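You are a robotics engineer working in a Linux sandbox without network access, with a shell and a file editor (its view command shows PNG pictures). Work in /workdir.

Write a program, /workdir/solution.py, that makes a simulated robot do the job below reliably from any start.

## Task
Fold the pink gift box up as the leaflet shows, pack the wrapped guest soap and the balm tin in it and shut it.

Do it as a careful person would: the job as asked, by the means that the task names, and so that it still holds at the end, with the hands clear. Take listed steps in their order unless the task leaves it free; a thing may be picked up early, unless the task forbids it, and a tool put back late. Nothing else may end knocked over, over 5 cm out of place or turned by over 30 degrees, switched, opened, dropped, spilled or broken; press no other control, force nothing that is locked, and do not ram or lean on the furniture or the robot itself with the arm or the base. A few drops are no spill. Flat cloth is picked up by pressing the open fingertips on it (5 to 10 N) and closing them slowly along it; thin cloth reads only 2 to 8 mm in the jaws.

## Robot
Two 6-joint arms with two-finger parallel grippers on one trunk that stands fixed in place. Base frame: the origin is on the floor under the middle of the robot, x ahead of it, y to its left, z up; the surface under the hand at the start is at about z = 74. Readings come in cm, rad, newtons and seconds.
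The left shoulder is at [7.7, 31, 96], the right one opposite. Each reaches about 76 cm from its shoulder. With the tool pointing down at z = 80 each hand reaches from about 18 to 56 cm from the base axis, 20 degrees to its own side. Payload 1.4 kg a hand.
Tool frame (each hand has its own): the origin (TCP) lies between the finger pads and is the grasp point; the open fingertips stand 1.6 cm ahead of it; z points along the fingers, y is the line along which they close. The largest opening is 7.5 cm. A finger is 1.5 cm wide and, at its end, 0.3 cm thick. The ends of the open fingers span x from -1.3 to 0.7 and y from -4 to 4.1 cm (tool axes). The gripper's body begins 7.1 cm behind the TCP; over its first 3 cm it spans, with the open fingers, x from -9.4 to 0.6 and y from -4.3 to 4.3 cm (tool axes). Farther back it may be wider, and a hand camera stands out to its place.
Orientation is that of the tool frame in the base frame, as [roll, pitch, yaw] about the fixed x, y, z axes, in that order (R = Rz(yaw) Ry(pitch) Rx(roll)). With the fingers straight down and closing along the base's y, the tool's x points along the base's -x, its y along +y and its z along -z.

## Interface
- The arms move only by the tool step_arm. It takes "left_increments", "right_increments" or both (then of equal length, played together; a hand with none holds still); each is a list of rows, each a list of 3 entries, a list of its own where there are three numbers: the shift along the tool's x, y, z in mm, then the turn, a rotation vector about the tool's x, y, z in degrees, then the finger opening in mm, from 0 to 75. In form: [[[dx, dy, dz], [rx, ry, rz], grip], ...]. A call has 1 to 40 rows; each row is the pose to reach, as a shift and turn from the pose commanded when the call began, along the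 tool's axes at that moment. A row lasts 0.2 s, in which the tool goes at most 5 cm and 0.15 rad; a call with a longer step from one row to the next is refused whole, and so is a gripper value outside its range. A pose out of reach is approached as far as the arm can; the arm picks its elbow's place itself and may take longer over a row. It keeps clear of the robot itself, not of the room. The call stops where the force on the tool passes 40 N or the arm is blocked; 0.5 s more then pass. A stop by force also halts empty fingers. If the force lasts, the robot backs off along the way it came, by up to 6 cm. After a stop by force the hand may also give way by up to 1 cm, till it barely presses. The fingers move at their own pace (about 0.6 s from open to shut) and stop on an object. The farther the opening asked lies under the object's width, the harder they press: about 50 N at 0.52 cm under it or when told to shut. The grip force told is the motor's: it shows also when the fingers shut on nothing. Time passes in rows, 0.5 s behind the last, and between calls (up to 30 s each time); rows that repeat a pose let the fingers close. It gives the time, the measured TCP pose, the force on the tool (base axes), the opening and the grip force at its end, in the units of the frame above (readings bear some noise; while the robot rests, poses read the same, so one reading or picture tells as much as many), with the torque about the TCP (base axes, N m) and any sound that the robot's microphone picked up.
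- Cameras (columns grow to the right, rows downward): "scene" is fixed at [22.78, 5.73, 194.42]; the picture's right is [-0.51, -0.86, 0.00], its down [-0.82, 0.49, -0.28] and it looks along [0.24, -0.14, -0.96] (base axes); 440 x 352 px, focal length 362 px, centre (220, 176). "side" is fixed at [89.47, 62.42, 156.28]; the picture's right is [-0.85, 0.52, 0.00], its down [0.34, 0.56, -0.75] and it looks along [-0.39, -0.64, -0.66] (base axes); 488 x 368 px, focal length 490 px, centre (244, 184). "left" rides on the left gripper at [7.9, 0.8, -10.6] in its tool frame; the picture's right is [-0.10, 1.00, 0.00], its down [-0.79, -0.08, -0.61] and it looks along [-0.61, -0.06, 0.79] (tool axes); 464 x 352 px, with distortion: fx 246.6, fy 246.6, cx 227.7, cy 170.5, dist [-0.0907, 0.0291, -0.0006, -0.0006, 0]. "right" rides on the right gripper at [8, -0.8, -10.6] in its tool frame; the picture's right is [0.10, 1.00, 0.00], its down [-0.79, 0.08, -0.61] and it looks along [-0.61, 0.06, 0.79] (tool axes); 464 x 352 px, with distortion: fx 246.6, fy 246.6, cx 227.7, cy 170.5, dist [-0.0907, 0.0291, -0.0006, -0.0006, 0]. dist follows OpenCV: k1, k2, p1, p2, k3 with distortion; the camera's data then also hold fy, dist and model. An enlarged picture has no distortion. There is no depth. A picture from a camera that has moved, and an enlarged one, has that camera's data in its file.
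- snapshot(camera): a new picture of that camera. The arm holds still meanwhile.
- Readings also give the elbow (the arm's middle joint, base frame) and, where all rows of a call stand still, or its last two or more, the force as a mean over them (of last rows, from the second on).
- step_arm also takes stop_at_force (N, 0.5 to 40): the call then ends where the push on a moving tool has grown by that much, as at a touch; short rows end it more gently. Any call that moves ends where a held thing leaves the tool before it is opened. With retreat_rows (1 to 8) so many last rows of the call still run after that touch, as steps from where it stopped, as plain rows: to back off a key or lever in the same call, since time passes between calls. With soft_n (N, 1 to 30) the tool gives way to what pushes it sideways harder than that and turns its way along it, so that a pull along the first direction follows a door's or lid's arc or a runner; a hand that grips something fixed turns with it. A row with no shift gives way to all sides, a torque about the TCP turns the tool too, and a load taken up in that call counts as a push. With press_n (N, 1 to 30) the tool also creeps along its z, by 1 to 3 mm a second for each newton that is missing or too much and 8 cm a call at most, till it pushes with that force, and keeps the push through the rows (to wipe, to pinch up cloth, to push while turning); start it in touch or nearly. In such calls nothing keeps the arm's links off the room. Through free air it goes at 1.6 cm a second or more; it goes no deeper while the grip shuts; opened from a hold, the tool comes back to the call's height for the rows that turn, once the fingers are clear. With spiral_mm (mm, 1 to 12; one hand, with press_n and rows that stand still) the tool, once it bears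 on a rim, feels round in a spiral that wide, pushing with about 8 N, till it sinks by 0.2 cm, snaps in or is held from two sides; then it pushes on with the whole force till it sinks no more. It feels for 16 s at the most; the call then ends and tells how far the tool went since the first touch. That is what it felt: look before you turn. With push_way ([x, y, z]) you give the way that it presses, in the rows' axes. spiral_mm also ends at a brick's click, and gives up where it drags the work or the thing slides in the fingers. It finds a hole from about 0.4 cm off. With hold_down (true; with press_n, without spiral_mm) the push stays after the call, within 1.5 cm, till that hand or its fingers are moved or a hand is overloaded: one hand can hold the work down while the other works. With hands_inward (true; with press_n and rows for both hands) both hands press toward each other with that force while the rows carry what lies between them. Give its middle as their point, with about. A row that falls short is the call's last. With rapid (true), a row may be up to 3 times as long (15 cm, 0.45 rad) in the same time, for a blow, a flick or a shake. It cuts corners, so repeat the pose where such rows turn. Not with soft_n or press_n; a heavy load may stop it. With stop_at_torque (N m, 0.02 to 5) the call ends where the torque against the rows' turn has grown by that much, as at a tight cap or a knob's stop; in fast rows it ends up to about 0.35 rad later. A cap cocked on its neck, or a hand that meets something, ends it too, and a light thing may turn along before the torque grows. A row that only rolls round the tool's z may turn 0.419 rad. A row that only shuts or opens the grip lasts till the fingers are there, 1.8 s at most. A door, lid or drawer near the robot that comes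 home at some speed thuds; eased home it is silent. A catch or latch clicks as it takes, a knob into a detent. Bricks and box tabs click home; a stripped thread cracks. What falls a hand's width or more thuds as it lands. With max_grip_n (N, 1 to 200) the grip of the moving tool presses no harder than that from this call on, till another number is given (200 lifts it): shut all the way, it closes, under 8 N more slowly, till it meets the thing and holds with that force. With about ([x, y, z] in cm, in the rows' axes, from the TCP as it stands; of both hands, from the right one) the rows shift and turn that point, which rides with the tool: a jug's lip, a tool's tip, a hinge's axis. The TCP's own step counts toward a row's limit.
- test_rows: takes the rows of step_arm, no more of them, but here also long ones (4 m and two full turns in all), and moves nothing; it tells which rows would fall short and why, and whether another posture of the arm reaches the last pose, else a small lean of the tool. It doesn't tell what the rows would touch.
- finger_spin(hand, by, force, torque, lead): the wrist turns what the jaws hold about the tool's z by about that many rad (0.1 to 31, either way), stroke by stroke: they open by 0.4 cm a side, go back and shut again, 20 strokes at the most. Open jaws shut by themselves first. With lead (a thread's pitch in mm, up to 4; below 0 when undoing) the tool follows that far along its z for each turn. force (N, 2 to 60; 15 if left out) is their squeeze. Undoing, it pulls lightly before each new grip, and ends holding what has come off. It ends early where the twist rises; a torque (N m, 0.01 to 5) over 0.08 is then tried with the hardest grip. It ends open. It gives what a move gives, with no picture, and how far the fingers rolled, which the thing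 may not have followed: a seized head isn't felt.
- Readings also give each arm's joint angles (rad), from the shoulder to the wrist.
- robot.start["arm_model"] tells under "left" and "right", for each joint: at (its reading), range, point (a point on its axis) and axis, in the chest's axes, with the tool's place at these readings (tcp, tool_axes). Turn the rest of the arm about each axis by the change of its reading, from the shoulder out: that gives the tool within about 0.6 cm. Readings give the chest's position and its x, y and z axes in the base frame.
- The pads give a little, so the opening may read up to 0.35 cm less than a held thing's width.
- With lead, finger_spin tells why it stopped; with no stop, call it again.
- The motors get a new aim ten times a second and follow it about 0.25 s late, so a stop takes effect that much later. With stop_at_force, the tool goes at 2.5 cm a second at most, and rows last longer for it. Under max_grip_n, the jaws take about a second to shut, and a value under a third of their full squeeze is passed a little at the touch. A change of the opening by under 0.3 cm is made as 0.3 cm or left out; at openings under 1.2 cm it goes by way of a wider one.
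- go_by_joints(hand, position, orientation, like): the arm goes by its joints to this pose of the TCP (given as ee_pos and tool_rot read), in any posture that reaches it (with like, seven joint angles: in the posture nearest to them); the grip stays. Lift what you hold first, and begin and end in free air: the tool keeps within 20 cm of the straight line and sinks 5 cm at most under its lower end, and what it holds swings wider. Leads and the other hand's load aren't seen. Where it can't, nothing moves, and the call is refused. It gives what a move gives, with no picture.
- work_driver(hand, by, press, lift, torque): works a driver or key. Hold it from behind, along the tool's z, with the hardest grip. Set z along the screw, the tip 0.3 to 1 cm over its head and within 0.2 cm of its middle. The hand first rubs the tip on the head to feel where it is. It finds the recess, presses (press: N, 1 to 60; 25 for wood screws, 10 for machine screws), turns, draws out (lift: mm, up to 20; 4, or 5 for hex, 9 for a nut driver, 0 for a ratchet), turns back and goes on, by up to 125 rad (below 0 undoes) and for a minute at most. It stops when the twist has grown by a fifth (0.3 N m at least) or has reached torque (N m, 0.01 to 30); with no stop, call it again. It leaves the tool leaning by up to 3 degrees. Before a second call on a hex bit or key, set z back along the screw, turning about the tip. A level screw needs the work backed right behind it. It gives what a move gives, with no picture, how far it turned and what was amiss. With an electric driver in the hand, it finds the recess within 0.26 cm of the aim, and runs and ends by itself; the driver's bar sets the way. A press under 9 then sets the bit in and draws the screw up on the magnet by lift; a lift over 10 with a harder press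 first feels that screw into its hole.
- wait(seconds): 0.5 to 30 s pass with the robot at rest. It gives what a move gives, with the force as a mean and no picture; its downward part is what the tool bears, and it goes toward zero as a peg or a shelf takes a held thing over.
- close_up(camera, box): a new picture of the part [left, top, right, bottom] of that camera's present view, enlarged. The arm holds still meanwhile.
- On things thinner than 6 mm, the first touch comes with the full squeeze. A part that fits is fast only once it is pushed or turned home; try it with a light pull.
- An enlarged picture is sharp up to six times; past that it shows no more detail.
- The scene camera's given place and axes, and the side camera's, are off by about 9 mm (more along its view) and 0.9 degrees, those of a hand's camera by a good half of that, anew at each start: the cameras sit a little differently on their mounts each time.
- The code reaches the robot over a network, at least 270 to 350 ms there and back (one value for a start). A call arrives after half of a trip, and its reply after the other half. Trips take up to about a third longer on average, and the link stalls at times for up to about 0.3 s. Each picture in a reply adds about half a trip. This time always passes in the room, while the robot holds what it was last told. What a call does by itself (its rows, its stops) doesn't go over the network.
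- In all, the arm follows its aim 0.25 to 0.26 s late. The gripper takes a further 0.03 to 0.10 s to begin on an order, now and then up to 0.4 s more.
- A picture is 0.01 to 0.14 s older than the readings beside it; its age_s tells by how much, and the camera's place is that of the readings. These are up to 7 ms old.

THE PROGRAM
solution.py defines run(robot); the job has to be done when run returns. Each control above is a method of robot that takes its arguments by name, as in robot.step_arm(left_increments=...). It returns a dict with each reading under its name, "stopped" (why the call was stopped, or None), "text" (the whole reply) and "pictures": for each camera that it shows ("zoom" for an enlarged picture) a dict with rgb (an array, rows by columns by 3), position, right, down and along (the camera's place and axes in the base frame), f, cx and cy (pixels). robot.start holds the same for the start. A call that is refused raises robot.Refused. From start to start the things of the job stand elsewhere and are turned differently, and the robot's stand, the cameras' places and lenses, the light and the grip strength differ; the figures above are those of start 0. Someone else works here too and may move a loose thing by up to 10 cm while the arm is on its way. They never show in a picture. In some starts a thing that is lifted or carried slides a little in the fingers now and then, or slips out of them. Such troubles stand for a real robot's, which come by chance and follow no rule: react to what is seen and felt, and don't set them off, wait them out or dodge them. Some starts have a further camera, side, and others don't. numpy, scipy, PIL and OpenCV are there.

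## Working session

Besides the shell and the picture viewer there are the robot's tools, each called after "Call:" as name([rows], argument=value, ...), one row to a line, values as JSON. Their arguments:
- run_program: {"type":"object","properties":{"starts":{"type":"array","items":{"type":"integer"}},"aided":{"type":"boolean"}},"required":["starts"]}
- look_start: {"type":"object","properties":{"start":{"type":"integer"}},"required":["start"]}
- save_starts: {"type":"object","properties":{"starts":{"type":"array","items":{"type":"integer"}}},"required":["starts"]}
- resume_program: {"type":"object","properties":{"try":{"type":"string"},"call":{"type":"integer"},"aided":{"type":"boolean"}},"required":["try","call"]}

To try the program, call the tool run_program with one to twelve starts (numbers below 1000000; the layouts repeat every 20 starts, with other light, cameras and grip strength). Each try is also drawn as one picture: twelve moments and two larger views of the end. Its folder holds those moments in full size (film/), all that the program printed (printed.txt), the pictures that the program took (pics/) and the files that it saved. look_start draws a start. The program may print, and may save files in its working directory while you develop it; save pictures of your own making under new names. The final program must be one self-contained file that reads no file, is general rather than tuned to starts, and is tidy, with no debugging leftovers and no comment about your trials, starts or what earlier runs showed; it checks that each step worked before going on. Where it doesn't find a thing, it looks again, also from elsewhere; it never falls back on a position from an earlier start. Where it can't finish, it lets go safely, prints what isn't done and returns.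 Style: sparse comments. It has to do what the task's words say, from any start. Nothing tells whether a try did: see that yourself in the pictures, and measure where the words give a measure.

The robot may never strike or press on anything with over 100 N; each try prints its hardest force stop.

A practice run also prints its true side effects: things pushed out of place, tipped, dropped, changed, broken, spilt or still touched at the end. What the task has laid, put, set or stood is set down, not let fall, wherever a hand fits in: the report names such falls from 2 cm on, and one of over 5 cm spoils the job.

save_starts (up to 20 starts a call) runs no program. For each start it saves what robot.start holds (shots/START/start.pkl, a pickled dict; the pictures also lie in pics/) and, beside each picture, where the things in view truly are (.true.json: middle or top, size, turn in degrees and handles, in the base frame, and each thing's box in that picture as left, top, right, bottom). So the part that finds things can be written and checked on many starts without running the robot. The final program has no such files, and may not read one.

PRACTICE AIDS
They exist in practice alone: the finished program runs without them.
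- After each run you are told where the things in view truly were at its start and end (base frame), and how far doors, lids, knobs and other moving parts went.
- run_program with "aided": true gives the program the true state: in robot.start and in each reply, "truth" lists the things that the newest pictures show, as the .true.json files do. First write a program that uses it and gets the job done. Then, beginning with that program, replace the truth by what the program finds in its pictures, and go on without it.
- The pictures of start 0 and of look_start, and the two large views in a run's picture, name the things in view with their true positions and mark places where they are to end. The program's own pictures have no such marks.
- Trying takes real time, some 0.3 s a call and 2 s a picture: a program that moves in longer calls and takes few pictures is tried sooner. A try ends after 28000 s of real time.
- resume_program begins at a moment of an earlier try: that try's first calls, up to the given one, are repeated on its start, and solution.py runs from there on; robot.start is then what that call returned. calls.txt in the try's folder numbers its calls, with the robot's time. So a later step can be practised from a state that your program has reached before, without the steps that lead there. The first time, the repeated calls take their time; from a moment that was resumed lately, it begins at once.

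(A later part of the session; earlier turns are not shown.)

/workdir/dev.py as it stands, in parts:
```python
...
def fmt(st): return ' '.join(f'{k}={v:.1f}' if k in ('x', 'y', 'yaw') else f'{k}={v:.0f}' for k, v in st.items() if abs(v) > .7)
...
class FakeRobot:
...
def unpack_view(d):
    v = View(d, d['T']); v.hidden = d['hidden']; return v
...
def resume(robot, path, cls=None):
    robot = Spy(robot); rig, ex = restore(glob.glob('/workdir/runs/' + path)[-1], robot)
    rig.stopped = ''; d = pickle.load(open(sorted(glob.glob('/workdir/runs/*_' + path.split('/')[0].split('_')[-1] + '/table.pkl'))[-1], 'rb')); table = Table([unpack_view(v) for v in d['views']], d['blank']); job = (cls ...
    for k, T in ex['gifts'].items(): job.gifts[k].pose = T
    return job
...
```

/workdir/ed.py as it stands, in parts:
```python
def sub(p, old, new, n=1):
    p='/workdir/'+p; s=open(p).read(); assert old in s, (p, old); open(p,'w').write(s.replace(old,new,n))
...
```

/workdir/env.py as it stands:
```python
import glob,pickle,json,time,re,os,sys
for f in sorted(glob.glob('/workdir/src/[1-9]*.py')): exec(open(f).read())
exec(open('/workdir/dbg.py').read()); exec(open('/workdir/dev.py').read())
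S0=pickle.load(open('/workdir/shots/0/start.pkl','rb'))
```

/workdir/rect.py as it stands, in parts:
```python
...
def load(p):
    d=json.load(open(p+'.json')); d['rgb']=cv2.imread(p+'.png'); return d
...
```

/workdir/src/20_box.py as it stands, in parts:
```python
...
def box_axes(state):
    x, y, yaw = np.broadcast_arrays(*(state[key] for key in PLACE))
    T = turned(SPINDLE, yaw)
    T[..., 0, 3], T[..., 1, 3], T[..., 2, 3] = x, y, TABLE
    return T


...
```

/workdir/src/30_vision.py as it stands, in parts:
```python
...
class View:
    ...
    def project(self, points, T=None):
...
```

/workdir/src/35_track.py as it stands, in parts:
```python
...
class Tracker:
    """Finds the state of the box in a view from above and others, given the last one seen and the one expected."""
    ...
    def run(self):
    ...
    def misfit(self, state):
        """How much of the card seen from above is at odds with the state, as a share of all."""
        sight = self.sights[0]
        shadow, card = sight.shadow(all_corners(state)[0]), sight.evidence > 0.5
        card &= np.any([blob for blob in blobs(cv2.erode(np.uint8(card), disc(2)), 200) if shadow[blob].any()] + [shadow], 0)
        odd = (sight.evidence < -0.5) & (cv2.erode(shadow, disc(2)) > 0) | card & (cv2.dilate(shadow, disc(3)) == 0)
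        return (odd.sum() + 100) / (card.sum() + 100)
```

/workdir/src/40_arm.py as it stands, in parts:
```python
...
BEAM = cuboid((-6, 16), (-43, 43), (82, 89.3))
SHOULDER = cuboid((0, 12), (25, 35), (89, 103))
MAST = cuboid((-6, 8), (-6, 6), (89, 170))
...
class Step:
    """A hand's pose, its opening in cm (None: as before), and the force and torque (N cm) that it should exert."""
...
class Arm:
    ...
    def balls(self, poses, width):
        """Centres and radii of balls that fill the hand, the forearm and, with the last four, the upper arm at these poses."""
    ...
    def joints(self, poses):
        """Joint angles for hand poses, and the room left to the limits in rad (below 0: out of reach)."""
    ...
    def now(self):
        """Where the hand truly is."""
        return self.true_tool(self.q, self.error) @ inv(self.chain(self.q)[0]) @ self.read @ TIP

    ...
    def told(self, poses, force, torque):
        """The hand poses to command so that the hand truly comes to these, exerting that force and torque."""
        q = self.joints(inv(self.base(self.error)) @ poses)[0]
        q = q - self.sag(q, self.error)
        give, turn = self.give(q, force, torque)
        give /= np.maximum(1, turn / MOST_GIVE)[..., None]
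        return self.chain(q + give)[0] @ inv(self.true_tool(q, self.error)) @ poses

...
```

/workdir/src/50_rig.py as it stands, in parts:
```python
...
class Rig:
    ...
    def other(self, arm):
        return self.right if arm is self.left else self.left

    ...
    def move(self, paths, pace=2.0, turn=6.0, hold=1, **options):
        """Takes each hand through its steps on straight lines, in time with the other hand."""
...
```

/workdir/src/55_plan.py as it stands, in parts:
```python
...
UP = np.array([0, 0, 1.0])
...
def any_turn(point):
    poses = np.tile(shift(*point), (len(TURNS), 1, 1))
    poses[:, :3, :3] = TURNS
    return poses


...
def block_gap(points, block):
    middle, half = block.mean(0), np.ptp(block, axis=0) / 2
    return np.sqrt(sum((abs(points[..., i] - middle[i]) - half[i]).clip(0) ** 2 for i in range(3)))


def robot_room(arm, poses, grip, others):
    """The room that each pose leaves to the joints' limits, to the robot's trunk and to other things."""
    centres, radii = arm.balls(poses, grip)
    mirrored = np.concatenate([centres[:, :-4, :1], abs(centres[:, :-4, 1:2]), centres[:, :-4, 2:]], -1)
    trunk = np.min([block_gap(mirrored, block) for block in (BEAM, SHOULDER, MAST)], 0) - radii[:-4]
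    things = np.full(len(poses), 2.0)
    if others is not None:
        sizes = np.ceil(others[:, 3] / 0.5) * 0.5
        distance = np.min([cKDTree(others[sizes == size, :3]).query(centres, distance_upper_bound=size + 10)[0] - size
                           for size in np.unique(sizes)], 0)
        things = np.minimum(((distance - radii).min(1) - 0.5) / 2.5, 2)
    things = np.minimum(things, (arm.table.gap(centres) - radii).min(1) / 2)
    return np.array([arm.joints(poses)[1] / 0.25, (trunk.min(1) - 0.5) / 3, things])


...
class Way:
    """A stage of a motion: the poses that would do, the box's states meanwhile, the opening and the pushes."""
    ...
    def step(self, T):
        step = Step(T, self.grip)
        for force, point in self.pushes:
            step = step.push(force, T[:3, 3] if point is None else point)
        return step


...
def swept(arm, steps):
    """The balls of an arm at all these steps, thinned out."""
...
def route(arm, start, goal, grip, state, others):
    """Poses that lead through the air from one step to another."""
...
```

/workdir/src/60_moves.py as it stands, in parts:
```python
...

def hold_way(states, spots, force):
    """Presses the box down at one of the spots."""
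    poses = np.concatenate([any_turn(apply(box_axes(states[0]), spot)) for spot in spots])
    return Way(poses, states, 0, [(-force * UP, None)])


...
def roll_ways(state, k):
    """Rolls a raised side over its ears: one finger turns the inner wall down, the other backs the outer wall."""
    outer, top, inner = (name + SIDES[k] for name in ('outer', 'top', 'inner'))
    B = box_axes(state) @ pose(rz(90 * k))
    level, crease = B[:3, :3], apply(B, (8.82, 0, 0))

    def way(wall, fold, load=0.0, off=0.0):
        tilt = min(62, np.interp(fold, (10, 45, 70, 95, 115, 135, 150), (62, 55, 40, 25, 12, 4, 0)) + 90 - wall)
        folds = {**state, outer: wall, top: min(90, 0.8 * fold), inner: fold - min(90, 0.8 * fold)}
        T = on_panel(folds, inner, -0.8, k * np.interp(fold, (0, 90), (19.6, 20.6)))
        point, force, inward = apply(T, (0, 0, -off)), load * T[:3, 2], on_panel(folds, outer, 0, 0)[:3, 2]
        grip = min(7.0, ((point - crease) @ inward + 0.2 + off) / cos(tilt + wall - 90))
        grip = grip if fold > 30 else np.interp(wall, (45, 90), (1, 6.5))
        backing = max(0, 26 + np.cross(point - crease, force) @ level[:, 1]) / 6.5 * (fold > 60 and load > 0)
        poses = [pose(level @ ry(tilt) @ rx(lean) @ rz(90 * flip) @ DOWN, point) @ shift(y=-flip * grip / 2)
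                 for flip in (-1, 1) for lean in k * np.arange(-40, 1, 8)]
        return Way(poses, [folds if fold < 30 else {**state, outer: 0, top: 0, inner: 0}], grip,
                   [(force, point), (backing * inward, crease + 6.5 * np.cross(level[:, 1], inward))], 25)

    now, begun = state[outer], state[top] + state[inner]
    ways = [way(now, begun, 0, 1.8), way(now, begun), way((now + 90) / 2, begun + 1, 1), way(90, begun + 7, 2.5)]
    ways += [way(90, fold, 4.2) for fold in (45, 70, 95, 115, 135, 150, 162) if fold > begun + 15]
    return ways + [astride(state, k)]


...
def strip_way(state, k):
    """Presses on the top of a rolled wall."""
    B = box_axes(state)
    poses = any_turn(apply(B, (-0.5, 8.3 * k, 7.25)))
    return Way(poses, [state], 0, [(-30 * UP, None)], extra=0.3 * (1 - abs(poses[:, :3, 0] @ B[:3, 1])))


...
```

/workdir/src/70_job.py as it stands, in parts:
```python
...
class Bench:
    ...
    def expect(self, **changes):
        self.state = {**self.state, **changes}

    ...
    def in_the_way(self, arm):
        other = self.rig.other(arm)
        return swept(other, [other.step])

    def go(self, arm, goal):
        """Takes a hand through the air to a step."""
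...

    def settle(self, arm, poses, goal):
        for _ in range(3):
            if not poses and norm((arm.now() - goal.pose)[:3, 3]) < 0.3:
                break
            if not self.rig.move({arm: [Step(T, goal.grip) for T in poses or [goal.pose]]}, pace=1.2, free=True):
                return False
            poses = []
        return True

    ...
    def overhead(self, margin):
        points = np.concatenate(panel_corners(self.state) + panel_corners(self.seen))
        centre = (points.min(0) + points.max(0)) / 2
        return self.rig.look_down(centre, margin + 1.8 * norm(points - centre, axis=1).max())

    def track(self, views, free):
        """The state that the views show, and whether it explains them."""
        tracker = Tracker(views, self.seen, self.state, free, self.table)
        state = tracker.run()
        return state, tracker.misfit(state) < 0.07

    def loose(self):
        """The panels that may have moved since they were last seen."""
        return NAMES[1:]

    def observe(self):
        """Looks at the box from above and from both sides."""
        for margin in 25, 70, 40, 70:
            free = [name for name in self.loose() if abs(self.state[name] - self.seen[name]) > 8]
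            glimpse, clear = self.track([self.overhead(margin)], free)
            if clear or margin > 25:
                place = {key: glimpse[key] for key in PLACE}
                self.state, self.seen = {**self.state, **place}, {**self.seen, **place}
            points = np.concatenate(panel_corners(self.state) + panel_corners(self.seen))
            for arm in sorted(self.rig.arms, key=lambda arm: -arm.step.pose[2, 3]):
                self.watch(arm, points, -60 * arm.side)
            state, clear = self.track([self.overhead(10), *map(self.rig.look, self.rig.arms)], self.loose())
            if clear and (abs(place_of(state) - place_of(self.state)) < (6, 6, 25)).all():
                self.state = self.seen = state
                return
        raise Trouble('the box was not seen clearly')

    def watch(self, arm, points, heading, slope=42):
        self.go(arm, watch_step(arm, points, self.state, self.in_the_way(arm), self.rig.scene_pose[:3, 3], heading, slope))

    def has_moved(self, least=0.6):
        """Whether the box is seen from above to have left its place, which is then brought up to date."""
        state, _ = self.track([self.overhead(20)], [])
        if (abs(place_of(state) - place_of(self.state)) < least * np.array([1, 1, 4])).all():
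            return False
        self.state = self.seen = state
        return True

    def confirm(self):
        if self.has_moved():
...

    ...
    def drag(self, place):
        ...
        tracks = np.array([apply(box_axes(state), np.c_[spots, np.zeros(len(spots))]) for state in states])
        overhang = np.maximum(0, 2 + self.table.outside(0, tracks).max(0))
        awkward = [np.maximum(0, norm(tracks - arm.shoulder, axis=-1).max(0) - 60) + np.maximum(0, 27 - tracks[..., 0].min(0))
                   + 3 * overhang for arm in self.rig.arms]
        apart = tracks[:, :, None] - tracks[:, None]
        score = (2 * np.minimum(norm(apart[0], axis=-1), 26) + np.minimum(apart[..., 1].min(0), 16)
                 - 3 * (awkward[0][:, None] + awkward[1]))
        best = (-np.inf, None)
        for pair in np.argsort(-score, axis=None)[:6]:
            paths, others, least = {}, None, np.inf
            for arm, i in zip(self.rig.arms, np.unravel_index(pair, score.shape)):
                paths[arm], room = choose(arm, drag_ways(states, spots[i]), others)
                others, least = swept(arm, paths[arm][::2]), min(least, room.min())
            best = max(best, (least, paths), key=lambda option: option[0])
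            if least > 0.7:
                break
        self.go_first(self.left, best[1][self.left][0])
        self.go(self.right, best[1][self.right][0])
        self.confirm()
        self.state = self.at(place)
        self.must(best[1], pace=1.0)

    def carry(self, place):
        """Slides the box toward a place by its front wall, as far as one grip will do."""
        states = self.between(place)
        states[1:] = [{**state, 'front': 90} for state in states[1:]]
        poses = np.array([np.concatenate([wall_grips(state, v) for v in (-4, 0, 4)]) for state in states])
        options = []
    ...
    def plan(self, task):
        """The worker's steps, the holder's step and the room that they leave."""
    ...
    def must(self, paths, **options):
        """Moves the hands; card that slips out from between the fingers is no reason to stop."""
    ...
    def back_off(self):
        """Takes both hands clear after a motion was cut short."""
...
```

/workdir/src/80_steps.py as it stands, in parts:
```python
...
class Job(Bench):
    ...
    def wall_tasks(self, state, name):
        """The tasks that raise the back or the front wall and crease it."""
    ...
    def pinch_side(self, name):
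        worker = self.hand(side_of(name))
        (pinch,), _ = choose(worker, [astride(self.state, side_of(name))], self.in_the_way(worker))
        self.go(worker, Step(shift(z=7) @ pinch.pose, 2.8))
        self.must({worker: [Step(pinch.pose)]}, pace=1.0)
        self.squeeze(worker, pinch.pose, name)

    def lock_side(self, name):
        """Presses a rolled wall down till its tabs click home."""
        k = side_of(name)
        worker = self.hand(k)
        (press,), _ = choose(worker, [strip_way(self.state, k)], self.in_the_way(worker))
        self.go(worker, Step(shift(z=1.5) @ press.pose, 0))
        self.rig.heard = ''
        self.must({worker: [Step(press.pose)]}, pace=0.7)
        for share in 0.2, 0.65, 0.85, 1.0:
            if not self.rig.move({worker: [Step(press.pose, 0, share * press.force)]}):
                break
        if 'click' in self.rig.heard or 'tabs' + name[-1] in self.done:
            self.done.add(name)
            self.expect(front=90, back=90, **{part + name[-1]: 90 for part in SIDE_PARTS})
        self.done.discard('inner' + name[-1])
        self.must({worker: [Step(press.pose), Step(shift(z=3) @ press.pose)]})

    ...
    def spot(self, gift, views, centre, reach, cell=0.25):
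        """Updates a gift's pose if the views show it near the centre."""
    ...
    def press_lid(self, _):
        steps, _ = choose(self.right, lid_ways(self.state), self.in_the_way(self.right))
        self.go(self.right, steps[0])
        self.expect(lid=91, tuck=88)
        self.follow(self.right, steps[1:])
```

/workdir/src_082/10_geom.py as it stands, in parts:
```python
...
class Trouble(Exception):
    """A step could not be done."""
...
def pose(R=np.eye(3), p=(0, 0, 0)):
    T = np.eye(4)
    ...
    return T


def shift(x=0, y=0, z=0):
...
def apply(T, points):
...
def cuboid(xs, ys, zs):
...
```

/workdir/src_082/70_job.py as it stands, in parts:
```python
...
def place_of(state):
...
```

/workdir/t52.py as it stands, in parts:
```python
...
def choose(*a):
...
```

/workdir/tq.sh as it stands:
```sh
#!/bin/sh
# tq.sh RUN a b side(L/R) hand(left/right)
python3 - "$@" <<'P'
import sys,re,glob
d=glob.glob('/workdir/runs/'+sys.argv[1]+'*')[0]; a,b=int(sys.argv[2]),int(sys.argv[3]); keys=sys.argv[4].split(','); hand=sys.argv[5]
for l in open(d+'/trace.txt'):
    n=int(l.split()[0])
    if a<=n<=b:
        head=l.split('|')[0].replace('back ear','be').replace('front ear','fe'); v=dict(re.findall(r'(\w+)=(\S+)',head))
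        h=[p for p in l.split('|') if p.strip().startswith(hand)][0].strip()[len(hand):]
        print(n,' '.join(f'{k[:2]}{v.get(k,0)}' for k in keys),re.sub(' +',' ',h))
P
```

```bash
cd /workdir && ./tq.sh 086_start17 554 570 x,y,yaw,topL,feR left | cut -c1-100; ./tq.sh 086_start17 245 254 x left | cut -c1-100;  ./tq.sh 086_start17 245 254 x right | cut -c1-100; sed -n 1,193p src/40_arm.py
```

```text
554 x44.2 y-18.0 ya10.9 to81 fe89  w0.00 g0 [0]
555 x44.2 y-18.0 ya10.9 to81 fe89  w0.00 g44 [37.9 -8.6 87.9]
556 x44.2 y-18.0 ya10.9 to81 fe89  w0.00 g44 [ 40.9 -11.8 85.3]
557 x44.2 y-18.0 ya10.9 to81 fe89  w0.00 g44 [ 41.2 -12.1 86.2]
558 x44.2 y-18.0 ya10.9 to81 fe89  w0.00 g44 [ 40.9 -11.7 85.2]
559 x44.2 y-18.0 ya10.9 to81 fe89  w0.00 g44 [ 41. -11.6 83.8]
560 x44.2 y-18.0 ya10.9 to81 fe89  w0.00 g44 [ 40.9 -11.7 83.7]
561 x43.5 y-14.3 ya14.5 to95 fe90  w0.00 g44 [38.4 -7.1 78. ]
562 x43.5 y-14.4 ya14.5 to95 fe90  w0.00 g44 [38.4 -7.1 78. ]
563 x43.5 y-14.4 ya14.5 to95 fe90  w0.00 g44 [38.4 -7.1 78. ]
564 x41.1 y-18.2 ya46.5 to95 fe90  w0.00 g44 [ 41.6 -11.6 87.8]
565 x41.6 y-19.2 ya53.5 to95 fe90  w0.00 g0 [0]
566 x41.5 y-26.9 ya5.4 to95 fe90  w0.00 g44 [ 41.6 -11.7 87.5]
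567 x41.5 y-26.9 ya5.1 to95 fe70  w7.50 g0 [ 35.9 -0.2 106.3]
568 x41.5 y-26.9 ya5.1 to95 fe70  w0.00 g0 [0]
569 x41.5 y-26.9 ya5.1 to95 fe70  w0.00 g0 [0]
570 x41.5 y-26.9 ya5.1 to95 fe70  w0.00 g0 [0]
245 x39.1  w7.50 g0 [ 23.9 13.1 112.1]
246 x39.1  w7.50 g0 [ 23.9 13.1 112.1]
247 x39.1  w0.00 g0 [0]
248 x39.1  w7.50 g0 [ 23.9 13.2 112.1]
249 x39.1  w7.50 g0 [ 23.9 13.1 112.1]
250 x39.1  w7.50 g0 [ 23.8 13.1 112. ]
251 x39.1  w7.50 g0 [ 23.8 13. 111.9]
252 x39.1  w7.50 g0 [ 23.8 13. 111.9]
253 x39.1  w7.50 g0 [ 23.8 13. 111.9]
254 x39.1  w0.00 g0 [0]
245 x39.1  w0.00 g44 [35.2 -6.4 87.4]
246 x39.1  w0.00 g45 [35.7 -9.7 79.3]
247 x39.1  w0.00 g0 [0]
248 x39.1  w0.00 g44 [35.3 -9.6 76.7]
249 x39.1  w0.00 g45 [35.4 -9.7 76.7]
250 x39.1  w0.00 g45 [35.4 -9.7 76.7]
251 x39.1  w0.00 g45 [35.4 -9.7 76.7]
252 x39.1  w0.00 g44 [35.4 -9.7 76.7]
253 x39.1  w0.00 g45 [35.4 -9.7 76.7]
254 x39.1  w0.00 g0 [0]
# ---------------------------------------------------------------- the arms
# A hand's pose is that of the tool's axes at the middle of the fingertips.

TIP = shift(z=1.6)
BEAM = cuboid((-6, 16), (-43, 43), (82, 89.3))
SHOULDER = cuboid((0, 12), (25, 35), (89, 103))
MAST = cuboid((-6, 8), (-6, 6), (89, 170))
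BALL = cuboid((-1, 0, 1), (-1, 0, 1), (-1, 0, 1))
BALL = BALL[BALL.any(1)] / norm(BALL[BALL.any(1)], axis=1)[:, None]

# Errors of an arm: joint zeros, sag under weight, base shift and tilt, camera shift and turn.
USUAL_ERROR = np.r_[np.zeros(6), 0.001, 0.001, 0.005, 0.011, np.zeros(11)]
ERROR_SPREAD = np.r_[[0.02] * 6, 0.003, 0.003, 0.01, 0.01, [0.4] * 3, [0.005] * 2, [0.8] * 3, [0.012] * 3]
JOINT_STIFFNESS = np.array([80, 80, 80, 10, 10, 10.0])
MOST_GIVE = 0.29


class Step:
    """A hand's pose, its opening in cm (None: as before), and the force and torque (N cm) that it should exert."""

    def __init__(self, pose, grip=None, force=(0, 0, 0), torque=(0, 0, 0)):
        self.pose, self.grip, self.force, self.torque = pose, grip, np.array(force, float), np.array(torque, float)

    def toward(self, other, t):
        return Step(blend(self.pose, other.pose, t), self.grip + t * (other.grip - self.grip),
                    self.force + t * (other.force - self.force), self.torque + t * (other.torque - self.torque))

    def push(self, force, point):
        """The same step with a further force, exerted at that point."""
        return Step(self.pose, self.grip, self.force + force, self.torque + np.cross(point - self.pose[:3, 3], force))

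    def placed(self, T):
        return Step(T @ self.pose, self.grip, T[:3, :3] @ self.force, T[:3, :3] @ self.torque)


def hand_hulls(width):
    """Convex parts of a hand in its own axes: fingers, body, motor, stalk and camera."""
    parts = []
    for k in (-1, 1):
        rings = [cuboid((x, 0.6), (k * width / 2, k * (width / 2 + thick)), (z,))
                 for z, x, thick in ((0, -0.6, 0.3), (-5, -3.8, 1.6), (-8.7, -8.5, 2.2))]
        parts += [np.r_[rings[0], rings[1]], np.r_[rings[1], rings[2]]]
    return parts + [cuboid((-9.4, 0.6), (-4.3, 4.3), (-8.7, -12)), cuboid((-8, -0.8), (-3.6, 3.6), (-12, -19)),
                    cuboid((0, 8), (-1.3, 1.3), (-11.5, -14)), cuboid((6.5, 11), (-2.6, 2.6), (-11, -15.5))]


def hand_balls(width):
    """Balls that fill a hand, as rows of x, y, z and radius in its own axes."""
    balls = []
    for z in (-0.15, -0.9, -1.7, -2.7, -3.8, -5, -6.3, -7.6):
        r, x = (np.interp(-z, (0, 5, 8.7), values) for values in ((0.15, 0.8, 1.1), (-0.6, -3.8, -8.5)))
        balls += [(x, k * (width / 2 + r), z, r) for x in np.linspace(x + r, 0.6 - r, 2 + int(-z / 2.6)) for k in (-1, 1)]
    balls += [(*p, 1.8) for p in cuboid((-7.8, -4.4, -1), (-2.7, 0, 2.7), (-10.4,))]
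    balls += [(x, 0, -12.6, 1.3) for x in (1.5, 3.5, 5.5)]
    return np.array(balls + [(8.7, 0, -13, 2.3), (-4.4, 0, -14, 3.8), (-4.4, 0, -18.2, 4)])


class Arm:
    """An arm's kinematics, its errors, its readings and the pose it was last told."""

    def __init__(self, start, name):
        self.name, self.side = name, 1 if name == 'left' else -1
        model = start['arm_model'][name]
        chest = pose(np.array(start['chest axes']).T, start['chest position'])
        self.live = [i for i, axis in enumerate(model['axis']) if any(axis)]
        self.zero, self.range = np.array(model['at'])[self.live], np.array(model['range'])[self.live]
        self.points = apply(chest, np.array(model['point'])[self.live])
        axes = np.array(model['axis'])[self.live] @ chest[:3, :3].T
        self.axes = axes / norm(axes, axis=1)[:, None]
        self.skews = np.cross(np.eye(3), self.axes[:, None])
        self.home = chest @ pose(Rotation.from_matrix(np.array(model['tool_axes']).T).as_matrix(), model['tcp'])
        T, p, _ = self.chain(np.radians([0, 0, 90, 0, 90, 0]))
        self.shoulder, self.offset = np.r_[p[0, :2], p[1, 2]], p[1, 0] - p[0, 0]
        self.upper, self.fore, self.neck = norm(p[2] - p[1]), norm(p[3] - p[2]), p[4, 0] - p[3, 0]
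        self.crook = np.arctan2(p[3, 2] - p[2, 2], p[3, 0] - p[2, 0])
        self.wrist = apply(inv(T @ TIP), p[3] + (self.neck, 0, 0))
        self.error = USUAL_ERROR.copy()
        self.note(start)
        self.mount = inv(self.read) @ camera_pose(start['pictures'][name])
        self.aim, self.step = self.read, Step(self.now(), self.width)

    def note(self, reply):
        self.q = np.array(reply[self.name + '_joint angles'])[self.live]
        self.read = pose(Rotation.from_euler('xyz', reply[self.name + '_tool_rot']).as_matrix(),
                         reply[self.name + '_ee_pos'])
        self.width, self.force = reply[self.name + '_width'], np.array(reply[self.name + '_wrist_force'])

    def chain(self, q):
        """The tool's pose and each joint's point and axis, for one set of joint angles or many."""
        angles = (q - self.zero)[..., None, None]
        R = np.eye(3) + np.sin(angles) * self.skews + (1 - np.cos(angles)) * (self.skews @ self.skews)
        links = np.zeros(q.shape + (4, 4))
        links[..., :3, :3], links[..., 3, 3] = R, 1
        links[..., :3, 3] = self.points - (R @ self.points[..., None])[..., 0]
        for j in range(1, 6):
            links[..., j, :, :] = links[..., j - 1, :, :] @ links[..., j, :, :]
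        points = (links[..., :3, :3] @ self.points[..., None])[..., 0] + links[..., :3, 3]
        return links[..., 5, :, :] @ self.home, points, (links[..., :3, :3] @ self.axes[..., None])[..., 0]

    def balls(self, poses, width):
        """Centres and radii of balls that fill the hand, the forearm and, with the last four, the upper arm at these poses."""
        hand, q = hand_balls(width), self.joints(poses)[0]
        centres = spread(poses, hand[:, :3])
        swing, slope = -self.side * q[:, 0], np.cumsum(q[:, 1:4], 1)

        def toward(angle):
            return np.c_[np.sin(angle) * np.cos(swing), np.sin(angle) * np.sin(swing), np.cos(angle)]

        root = self.shoulder + self.offset * toward(0 * swing + np.pi / 2)
        upper = [root + t * self.upper * toward(slope[:, 0]) for t in (0.25, 0.5, 0.75, 1)]
        elbow = upper[-1] + 4 * toward(slope[:, 1] - np.pi / 2)
        wrist, motor = centres[:, -1] - self.neck * toward(slope[:, 2]), centres[:, -1] + 6.3 * toward(slope[:, 2] - np.pi / 2)
        links = [motor, (motor + wrist) / 2] + [wrist + t * (elbow - wrist) for t in np.linspace(0, 1, 7)]
        return np.concatenate([centres, np.stack(links + upper, 1)], 1), np.r_[hand[:, 3], 4.2, 3.5, [4.5] * 11]

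    def joints(self, poses):
        """Joint angles for hand poses, and the room left to the limits in rad (below 0: out of reach)."""
        R = poses[..., :3, :3]
        w = poses[..., :3, 3] + R @ self.wrist - self.shoulder
        swing = np.arctan2(w[..., 1], w[..., 0])
        c, s = np.cos(swing)[..., None], np.sin(swing)[..., None]
        ahead, aside = c * R[..., 0, :] + s * R[..., 1, :], c * R[..., 1, :] - s * R[..., 0, :]
        pitch = np.arctan2(-R[..., 2, 2], ahead[..., 2])
        pitch = np.where(pitch < -np.pi / 2, pitch + 2 * np.pi, pitch)
        r = np.hypot(w[..., 0], w[..., 1]) - self.offset - self.neck * np.cos(pitch)
        z = w[..., 2] + self.neck * np.sin(pitch)
        span = np.hypot(r, z)
        bend = np.arccos(np.clip((span ** 2 - self.upper ** 2 - self.fore ** 2) / (2 * self.upper * self.fore), -1, 1))
        lean = np.arctan2(r, z) - np.arctan2(self.fore * np.sin(bend), self.upper + self.fore * np.cos(bend))
        q = np.stack([-self.side * swing, lean, bend + self.crook, pitch - lean - bend - self.crook + np.pi / 2,
                      np.pi / 2 + self.side * np.arcsin(np.clip(aside[..., 2], -1, 1)),
                      self.side * np.arctan2(-aside[..., 0], aside[..., 1])], -1)
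        room = np.minimum(q - self.range[:, 0], self.range[:, 1] - q).min(-1)
        return q, np.minimum(room, (self.upper + self.fore - 0.5 - span) / 10)

    def loads(self, q):
        """Rough torques of the arm's own weight on its joints, but for the first and the last."""
        T, p, axes = self.chain(q)
        hand = spread(T, np.array([[-4.35, 0, -9]]))
        centres = np.concatenate([(p[..., 1:3, :] + p[..., 2:4, :]) / 2, p[..., 4:, :], hand], -2)
        borne = np.triu(np.ones((4, 5))) * (1.3, 1.0, 0.45, 0.4, 0.7)
        levers = borne @ centres - borne.sum(1)[:, None] * p[..., 1:5, :]
        return np.sum(np.cross(levers, (0, 0, -0.0981)) * axes[..., 1:5, :], -1)

    def sag(self, q, error, loads=None):
        """How far the joints truly are from their readings."""
        loads = self.loads(q) if loads is None else loads
        return error[:6] + (error[6:10] * loads) @ np.eye(6)[1:5]

    def base(self, error):
        return shift(*error[10:13]) @ about(self.shoulder, rmat([*error[13:15], 0]))

    def true_tool(self, q, error, loads=None):
        return self.base(error) @ self.chain(q + self.sag(q, error, loads))[0]

    def now(self):
        """Where the hand truly is."""
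        return self.true_tool(self.q, self.error) @ inv(self.chain(self.q)[0]) @ self.read @ TIP

    def camera(self):
        return self.now() @ inv(TIP) @ self.mount @ nudge(self.error[15:])

    def give(self, q, force, torque):
        """How far the joints yield under a load at the fingertips, and how far that turns the hand."""
        T, points, axes = self.chain(q)
        give = (np.cross(axes, (T @ TIP)[..., None, :3, 3] - points) @ force + axes @ torque) / 100 / JOINT_STIFFNESS
        return give, norm((give[..., None] * axes).sum(-2), axis=-1)

    def told(self, poses, force, torque):
        """The hand poses to command so that the hand truly comes to these, exerting that force and torque."""
        q = self.joints(inv(self.base(self.error)) @ poses)[0]
        q = q - self.sag(q, self.error)
        give, turn = self.give(q, force, torque)
        give /= np.maximum(1, turn / MOST_GIVE)[..., None]
        return self.chain(q + give)[0] @ inv(self.true_tool(q, self.error)) @ poses

    def order(self, step):
        return self.told(step.pose, step.force, step.torque) @ inv(TIP)

    def forget_aim(self):
        self.aim, self.step = self.read, Step(self.now(), self.step.grip)

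    def hulls(self, own_view=False):
        T = self.now()
        parts = [apply(T, part) for part in hand_hulls(self.width)]
        if own_view:
            return parts[:5]
        _, p, axes = self.chain(self.q)
        crook = p[2] - 4 * np.cross(axes[2], p[3] - p[2]) / self.fore
        p = [p[1], p[2], crook, p[3], apply(T, self.wrist), p[4] + (p[4] - apply(T, self.wrist)) / 4]
        return parts + [np.r_[a + 5.5 * BALL, b + 5.5 * BALL] for a, b in zip(p, p[1:])]
```

```bash
cd /workdir && export OMP_NUM_THREADS=1 OPENBLAS_NUM_THREADS=1 && cat > t54.py <<'EOF'
from env import *
job=resume(FakeRobot(S0),'086_start17/ck_0244.pkl')
task=job.wall_tasks(job.state,'front')[-1]
steps,hold,room=job.plan(task)
h=job.rig.other(task.worker); print(h.name, hold.pose[:3,3], hold.pose[:3,2], hold.pose[:3,0])
for nm,T in (('up',shift(z=2.5)@hold.pose),('at',hold.pose),('told',h.told(hold.pose,hold.force,hold.torque)),('told0',h.told(hold.pose,0*UP,0*UP))):
    print(nm,T[:3,3],robot_room(h,T[None],0,job.in_the_way(h)).T)
c,r=h.balls(hold.pose[None],0); o=job.in_the_way(h)
d=norm(c[0][:,None]-o[:,:3],axis=-1)-r[:,None]-o[:,3]; i,j=np.unravel_index(d.argmin(),d.shape); print(d.min(),i-len(r),c[0][i],r[i],o[j])
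m=np.c_[c[0][:,0],abs(c[0][:,1]),c[0][:,2]]
for b in BEAM,SHOULDER,MAST: g=block_gap(m,b)-r; print(g.min().round(1),g.argmin()-len(r),c[0][g.argmin()])
print(h.joints(hold.pose)[0])
job=resume(FakeRobot(S0),'086_start17/ck_0554.pkl')
(p,),room=choose(job.left,[strip_way(job.state,1)],job.in_the_way(job.left)); B=inv(box_axes(job.state))@p.pose; print(B[:3].round(2),room, fmt(job.state)[-40:])
print((inv(box_axes(job.state))@job.left.told(p.pose,p.force*.65,p.torque))[:3,3])
EOF
python t54.py; grep -n "^248\|^249" runs/086_start17/calls.txt; grep -o "\[248\]>>.*" runs/086_start17/log.txt | cut -c1-200
```

```text
right [ 34.84 -11.27  74.3 ] [ 0.68 -0.03 -0.73] [-0.73  0.05 -0.68]
up [ 34.84 -11.27  76.8 ] [[2.15 0.39 2.  ]]
at [ 34.84 -11.27  74.3 ] [[2.11 0.89 2.  ]]
told [ 31.23 -13.37  71.2 ] [[2.07 0.74 2.  ]]
told0 [36.67 -9.8  75.47] [[2.21 1.25 2.  ]]
21.546911484277686 -13 [29.49 -7.22 94.01] 4.2 [ 22.69  13.46 108.07   0.17]
3.2 -16 [ 19.64 -10.45  77.9 ]
-4.5 -4 [  9.44 -26.67 101.98]
11.3 -6 [ 19.03 -17.36 116.68]
[ 0.77  0.44  2.53 -0.39  2.09  0.68]
[[-0.11  0.99  0.07 -0.5 ]
 [ 0.97  0.12 -0.2   8.3 ]
 [-0.2   0.04 -0.98  7.25]] [[0.31 3.43 2.   2.06]]  earR=92 wingR=1 x=41.9 y=-18.0 yaw=11.3
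[-2.71 11.24  0.22]
248:248 598.7 s step_arm
249:249 600.0 s step_arm
[248]>> right hand OOR: row 10 (row 10: the arm would meet the robot's body; short by 0.7 cm and 0.017 rad) 
```

```bash
cd /workdir && cat t43.py; ls runs/*/con_* | wc -l; grep -n "class Table" -A48 src/30_vision.py
```

```text
from t41 import *
def one(f):
    d=pickle.load(open(f,'rb')); vs=[unpack_view(v) for v in d['views']]; t=time.time(); out=[]
    rng=np.random.default_rng(int(f[-8:-4]))
    for off in (np.zeros(3), rng.normal(size=3)*(4,4,8)):
        vs=[unpack_view(v) for v in d['views']]
        s0={**d['seen'],**dict(zip(PLACE,place_of(d['seen'])+off))}
        tr=Tracker(vs[:NV],s0,s0,[]); st=tr.run(); out.append(place_of(st)-place_of(d['truth']))
    return f,d['tag'],out,place_of(d['truth'])-place_of(d['seen']),time.time()-t,tr.misfit(st)
NV=int(sys.argv[1])
from multiprocessing import Pool
res=Pool(2).map(one,sorted(glob.glob('runs/*/con_*.pkl')))
for f,tag,(a,b),mv,t,m in res:
    if (abs(a)>(.35,.35,1.3)).any() or (abs(b)>(.6,.6,3)).any(): print(f[5:-4],tag,a,b,mv,'%.2f'%m)
print(np.percentile(abs(np.array([r[2][0] for r in res])),[50,90],axis=0),np.mean([r[4] for r in res])/2)
102
64:class TableMap:
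65-    """A grid over the table; rows run along x and columns along y."""
66-
67-    def __init__(self, cell, z=TABLE):
68-        self.cell, self.origin = cell, np.array([-15.0, -85.0])
69-        X, Y = np.meshgrid(np.arange(-15, 100, cell), np.arange(-85, 70, cell), indexing='ij')
70-        self.points = np.stack([X, Y, np.full_like(X, z)], -1)
71-
72-    def pixels(self, points):
73-        return ((np.asarray(points)[..., :2] - self.origin) / self.cell)[..., ::-1]
74-
75-    def draw(self, view, image):
76-        return sample(image, view.project(self.points))
77-
78-
79-def find_blank(view, near=None):
80-    """The place of the flat blank that fits the card seen best, and how much of it shows as card."""
81-    grid = TableMap(0.6, TABLE + CARD)
82-    seen = view.shows(grid.points)
83-    evidence = (grid.draw(view, np.float32(view.card)) * 2 - 1) * seen
84-    allowed = np.ones_like(seen) if near is None else norm(grid.points[..., :2] - (near['x'], near['y']), axis=-1) < 8
85-    best = (-np.inf, None)
86-    for yaw in np.arange(-180, 180, 3) if near is None else near['yaw'] + np.arange(-10, 11, 2):
87-        shape = np.zeros((105, 105), np.float32)
88-        for corners in panel_corners({'x': 0, 'y': 0, 'yaw': yaw}):
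89-            cv2.fillPoly(shape, [np.int32(np.round(corners[:, 1::-1] / grid.cell + 52))], 1)
90-        score = np.where(allowed, cv2.filter2D(evidence, -1, shape, borderType=cv2.BORDER_CONSTANT), -np.inf)
91-        at = np.unravel_index(np.argmax(score), score.shape)
92-        if score[at] / shape.sum() > best[0]:
93-            best = (score[at] / shape.sum(), {'x': grid.points[at][0], 'y': grid.points[at][1], 'yaw': float(yaw)})
94-    return best[1], best[0]
95-
96-
97-def ray_hits(frames, eye, points):
98-    """The part of the way from the eye to each point at which each panel is met."""
99-    hits = np.full((len(frames), len(points)), np.inf)
100-    for i, (T, (normals, limits)) in enumerate(zip(frames, BOUNDS)):
101-        e, d = (eye - T[:3, 3]) @ T[:3, :3], (points - eye) @ T[:3, :3]
102-        t = (np.sign(e[2]) * CARD / 2 - e[2]) / np.where(abs(d[:, 2]) < 1e-9, 1e-9, d[:, 2])
103-        inside = ((e[:2] + t[:, None] * d[:, :2]) @ normals.T < limits + 0.03).all(1) & (t > 0)
104-        hits[i, inside] = t[inside]
105-    return hits
106-
107-
108-def place_points(frames, panel, local):
109-    return np.einsum('nij,nj->ni', frames[panel, :3, :3], local) + frames[panel, :3, 3]
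110-
111-
112-class Rim:
--
219:class Table:
220-    """The table top and what stands on it besides the box. The tray and cloth lie low; anything pale may be tall."""
221-
222-    def __init__(self, views, blank):
223-        self.grid = grid = TableMap(0.5)
224-        seen, colour = np.zeros(grid.points.shape[:2], bool), np.zeros(grid.points.shape, np.float32)
225-        for view in views:
226-            shown = view.shows(grid.points)
227-            colour[shown] = shades(grid.draw(view, cv2.GaussianBlur(view.rgb, (0, 0), 0.7)))[shown]
228-            seen |= shown
229-        card = np.zeros(seen.shape, np.uint8)
230-        for corners in panel_corners(blank):
231-            cv2.fillPoly(card, [np.int32(np.round(grid.pixels(corners)))], 1)
232-        card, ring = (cv2.dilate(card, disc(radius)) > 0 for radius in (3, 24))
233-        seen &= ~card
234-        ring &= seen
235-        self.white = np.median(colour[ring & (colour[..., 0] >= np.median(colour[ring, 0]))], 0)
236-        light, red, blue = np.moveaxis(colour - self.white, -1, 0)
237-        rough = cv2.morphologyEx(light, cv2.MORPH_GRADIENT, disc(1))
238-        bare = seen & (light > -1) & (abs(red) < 0.06 - 0.06 * light) & (abs(blue) < 0.08 - 0.2 * light) & (rough < 0.15)
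239-        bare = cv2.morphologyEx(np.uint8(bare), cv2.MORPH_OPEN, disc(3)) > 0
240-        bare = np.any([blob for blob in blobs(bare, 100) if (blob & ring).any() and np.median(light[blob]) > -0.5], 0)
241-        top = filled_hull(bare | (norm(grid.points - box_axes(blank)[:3, 3], axis=-1) < 11))
242-        things = cv2.morphologyEx(np.uint8(seen & ~bare) & cv2.erode(top, disc(3)), cv2.MORPH_OPEN, disc(3))
243-        wood = cv2.morphologyEx(np.uint8((red > 0.1) & (blue < -0.15 + 0.1 * light)) & things, cv2.MORPH_OPEN, disc(1))
244-        cloth = cv2.morphologyEx(np.uint8(red > 0.45) & things, cv2.MORPH_OPEN, disc(3))
245-        low, tall = np.zeros_like(top), np.zeros_like(top)
246-        trays = blobs(cv2.morphologyEx(wood & (1 - cv2.dilate(cloth, disc(4))), cv2.MORPH_CLOSE, disc(3)), 150)
247-        self.trays = [grid.points[filled_hull(blob) > 0].mean(0) for blob in trays]
248-        for blob in trays + blobs(cloth, 500):
249-            low |= filled_hull(blob)
250-        for blob in blobs(cv2.morphologyEx(things & (1 - cv2.dilate(low, disc(4))), cv2.MORPH_OPEN, disc(3)), 120):
251-            if grid.points[blob][:, 0].mean() > blank['x'] + 20:
252-                tall |= cv2.dilate(filled_hull(blob), disc(1))
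253-        self.maps = [grid.cell * (cv2.distanceTransform(1 - mask, cv2.DIST_L2, 5) - cv2.distanceTransform(mask, cv2.DIST_L2, 5))
254-                     for mask in (top, low, tall)]
255-
256-    def outside(self, which, points):
257-        """How far points lie outside the table top (0), the low things (1) or the tall ones (2)."""
258-        col, row = np.moveaxis(np.int32(self.grid.pixels(points) + 0.5), -1, 0)
259-        field = self.maps[which]
260-        return field[row.clip(0, field.shape[0] - 1), col.clip(0, field.shape[1] - 1)]
261-
262-    def covers(self, view):
263-        """The pixels of a view that look at the things on the table."""
264-        px = cuboid(range(2, view.h, 4), range(2, view.w, 4), (0,))[:, 1::-1]
265-        points = view.on_plane(px, TABLE + 1)
266-        near = np.minimum(self.outside(1, points), self.outside(2, points)) < 1.5
267-        return cv2.resize(np.uint8(near).reshape(-1, len(range(2, view.w, 4))), (view.w, view.h)) > 0
```

```bash
cd /workdir && export OMP_NUM_THREADS=1 OPENBLAS_NUM_THREADS=1 && rm -rf src_086 && cp -r src src_086 && python - <<'EOF'
from ed import *
sub('src/35_track.py', '''        """How much of the card seen from above is at odds with the state, as a share of all."""
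        sight = self.sights[0]
''', '''        """How much of the card seen from above is at odds with the state, as a share of all; gifts may hide the floor."""
        sight = self.sights[0]
        floor = sight.view.project(apply(box_axes(state), cuboid((-5.6, 5.6), (-8, 8), (0, 2.5))))
''')
sub('src/35_track.py', '''        return (odd.sum() + 100) / (card.sum() + 100)''',
 '''        return (cv2.fillConvexPoly(np.uint8(odd), cv2.convexHull(np.int32(floor)), 0).sum() + 100) / (card.sum() + 100)''')

sub('src/40_arm.py', '''SHOULDER = cuboid(''', '''TRUNK = cuboid((-6, 16), (-43, 43), (70, 89.3))
SHOULDER = cuboid(''')
sub('src/55_plan.py', 'for block in (BEAM, SHOULDER, MAST)], 0) - radii[:-4]', 'for block in (TRUNK, SHOULDER, MAST)], 0) - radii[:-4]')

sub('src/60_moves.py', '''def hold_way(states, spots, force):
    """Presses the box down at one of the spots."""
    poses = np.concatenate([any_turn(apply(box_axes(states[0]), spot)) for spot in spots])
    return Way(poses, states, 0, [(-force * UP, None)])
''', '''def bearing(state, spot):
    """The way to press on a spot: on top of a wall it leans inward, lest the box tip."""
    return box_axes(state)[:3, :3] @ (0, -0.0028 * spot[1] * spot[2], -1)


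def hold_way(states, spots, force):
    """Presses the box down at one of the spots."""
    poses = np.concatenate([any_turn(apply(box_axes(states[0]), spot)) for spot in spots])
    return Way(poses, states, 0, [(force * bearing(states[0], spots[0]), None)])
''')
sub('src/60_moves.py', '''    B = box_axes(state)
    poses = any_turn(apply(B, (-0.5, 8.3 * k, 7.25)))
    return Way(poses, [state], 0, [(-30 * UP, None)], extra=0.3 * (1 - abs(poses[:, :3, 0] @ B[:3, 1])))
''', '''    B, spot = box_axes(state), (-0.5, 8.4 * k, 7.25)
    poses = any_turn(apply(B, spot))
    askew = 1 - abs(poses[:, :3, 0] @ B[:3, 1])
    return Way(poses, [state], 0, [(30 * bearing(state, spot), None)], extra=askew + poses[:, 2, 0] ** 2)
''')

sub('src/70_job.py', '''            for arm in sorted(self.rig.arms, key=lambda arm: -arm.step.pose[2, 3]):
                self.watch(arm, points, -60 * arm.side)
            state, clear = self.track([self.overhead(10), *map(self.rig.look, self.rig.arms)], self.loose())
''', '''            watching = []
            for arm in 2 * sorted(self.rig.arms, key=lambda arm: -arm.step.pose[2, 3]):
                if arm not in watching:
                    try:
                        self.watch(arm, points, -60 * arm.side)
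                        watching.append(arm)
                    except Trouble:
                        self.back_off()
            state, clear = self.track([self.overhead(10), *map(self.rig.look, watching)], self.loose())
''')
sub('src/70_job.py', "state, _ = self.track([self.overhead(20)], [])", "state, _ = self.track([self.overhead(20)], ['lid'] * (self.state['back'] > 50))")
sub('src/70_job.py', '''            best = max(best, (least, paths), key=lambda option: option[0])
            if least > 0.7:
''', '''            if least > best[0]:
                least -= not self.has_route(self.right, paths[self.right][0], paths[self.left][0])
            best = max(best, (least, paths), key=lambda option: option[0])
            if least > 0.7:
''')
sub('src/70_job.py', '''    def settle(self''', '''    def has_route(self, arm, goal, other_step):
        try:
            return bool(route(arm, arm.step, goal, 0, self.state, swept(self.rig.other(arm), [other_step]) + (0, 0, 0, 0.5)))
        except Trouble:
            return False

    def settle(self''')
sub('src/70_job.py', "for pair in np.argsort(-score, axis=None)[:6]:", "for pair in np.argsort(-score, axis=None)[:8]:")

sub('src/80_steps.py', '''        self.go(worker, Step(shift(z=7) @ pinch.pose, 2.8))
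''', '''        self.go(worker, Step(shift(z=7) @ pinch.pose, 2.8))
        self.confirm()
''')
sub('src/80_steps.py', '''        self.rig.heard = ''
        self.must({worker: [Step(press.pose)]}, pace=0.7)
        for share in 0.2, 0.65, 0.85, 1.0:
            if not self.rig.move({worker: [Step(press.pose, 0, share * press.force)]}):
                break
''', '''        self.confirm()
        self.rig.heard = ''
        self.must({worker: [Step(press.pose)]}, pace=0.7)
        for share in 0.2, 0.4, 0.55, 0.7, 0.85, 1.0:
            if not self.rig.move({worker: [Step(press.pose, 0, share * press.force)]}):
                break
            if norm((worker.now() - press.pose)[:3, 3]) > 1.8:
                raise Trouble('the finger slid off the wall')
''')
sub('src/80_steps.py', '''        self.go(self.right, steps[0])
        self.expect(lid=91, tuck=88)
''', '''        self.go(self.right, steps[0])
        self.confirm()
        self.expect(lid=91, tuck=88)
''')
EOF
grep -n "def pack" -B5 -A70 src/80_steps.py | head -5; python - <<'EOF'
exec(open('/workdir/t41.py').read().split("if __name__")[0])
from multiprocessing import Pool
def two(f):
    d=pickle.load(open(f,'rb')); out=[]
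    if d['seen']['back']<50: return None
    for free in [],['lid']:
        vs=[unpack_view(v) for v in d['views']]
        s0={**d['seen']}; s0['lid']+=2
        tr=Tracker(vs[:1],s0,s0,free); st=tr.run(); out.append(place_of(st)-place_of(d['truth']))
    return d['tag'],out
res=[r for r in map(two,sorted(glob.glob('runs/*/con_*.pkl'))) if r]
E=np.array([r[1] for r in res]); print(len(E)); print(np.percentile(abs(E),[50,90,100],axis=0).transpose(1,0,2))
for t,(a,b) in res:
    if (abs(b)>(.4,.4,1.5)).any() or (abs(a)>(.4,.4,1.5)).any(): print(t,a,b)
EOF
```

```text
228-        raise Trouble('the %s was not found' % gift.name)
229-
230-    def in_box(self, gift):
231-        return (abs(apply(inv(box_axes(self.state)), gift.pose[:3, 3])[:2]) < (5, 7.5)).all()
232-
69
[[[0.11 0.08 0.22]
  [0.3  0.18 0.78]
  [0.42 0.41 1.26]]

 [[0.05 0.07 0.14]
  [0.16 0.16 0.47]
  [0.68 0.38 2.41]]]
fold_ear back earR [-0.11 -0.3   0.4 ] [ 0.68 -0.26  2.41]
fold_wing wingL [ 0.31 -0.08 -1.24] [ 0.33 -0.08 -1.67]
fold_wing wingR [ 0.42 -0.02 -0.27] [ 0.33 -0.04 -0.14]
roll_side innerL [0.07 0.41 0.17] [0.04 0.38 0.02]
```

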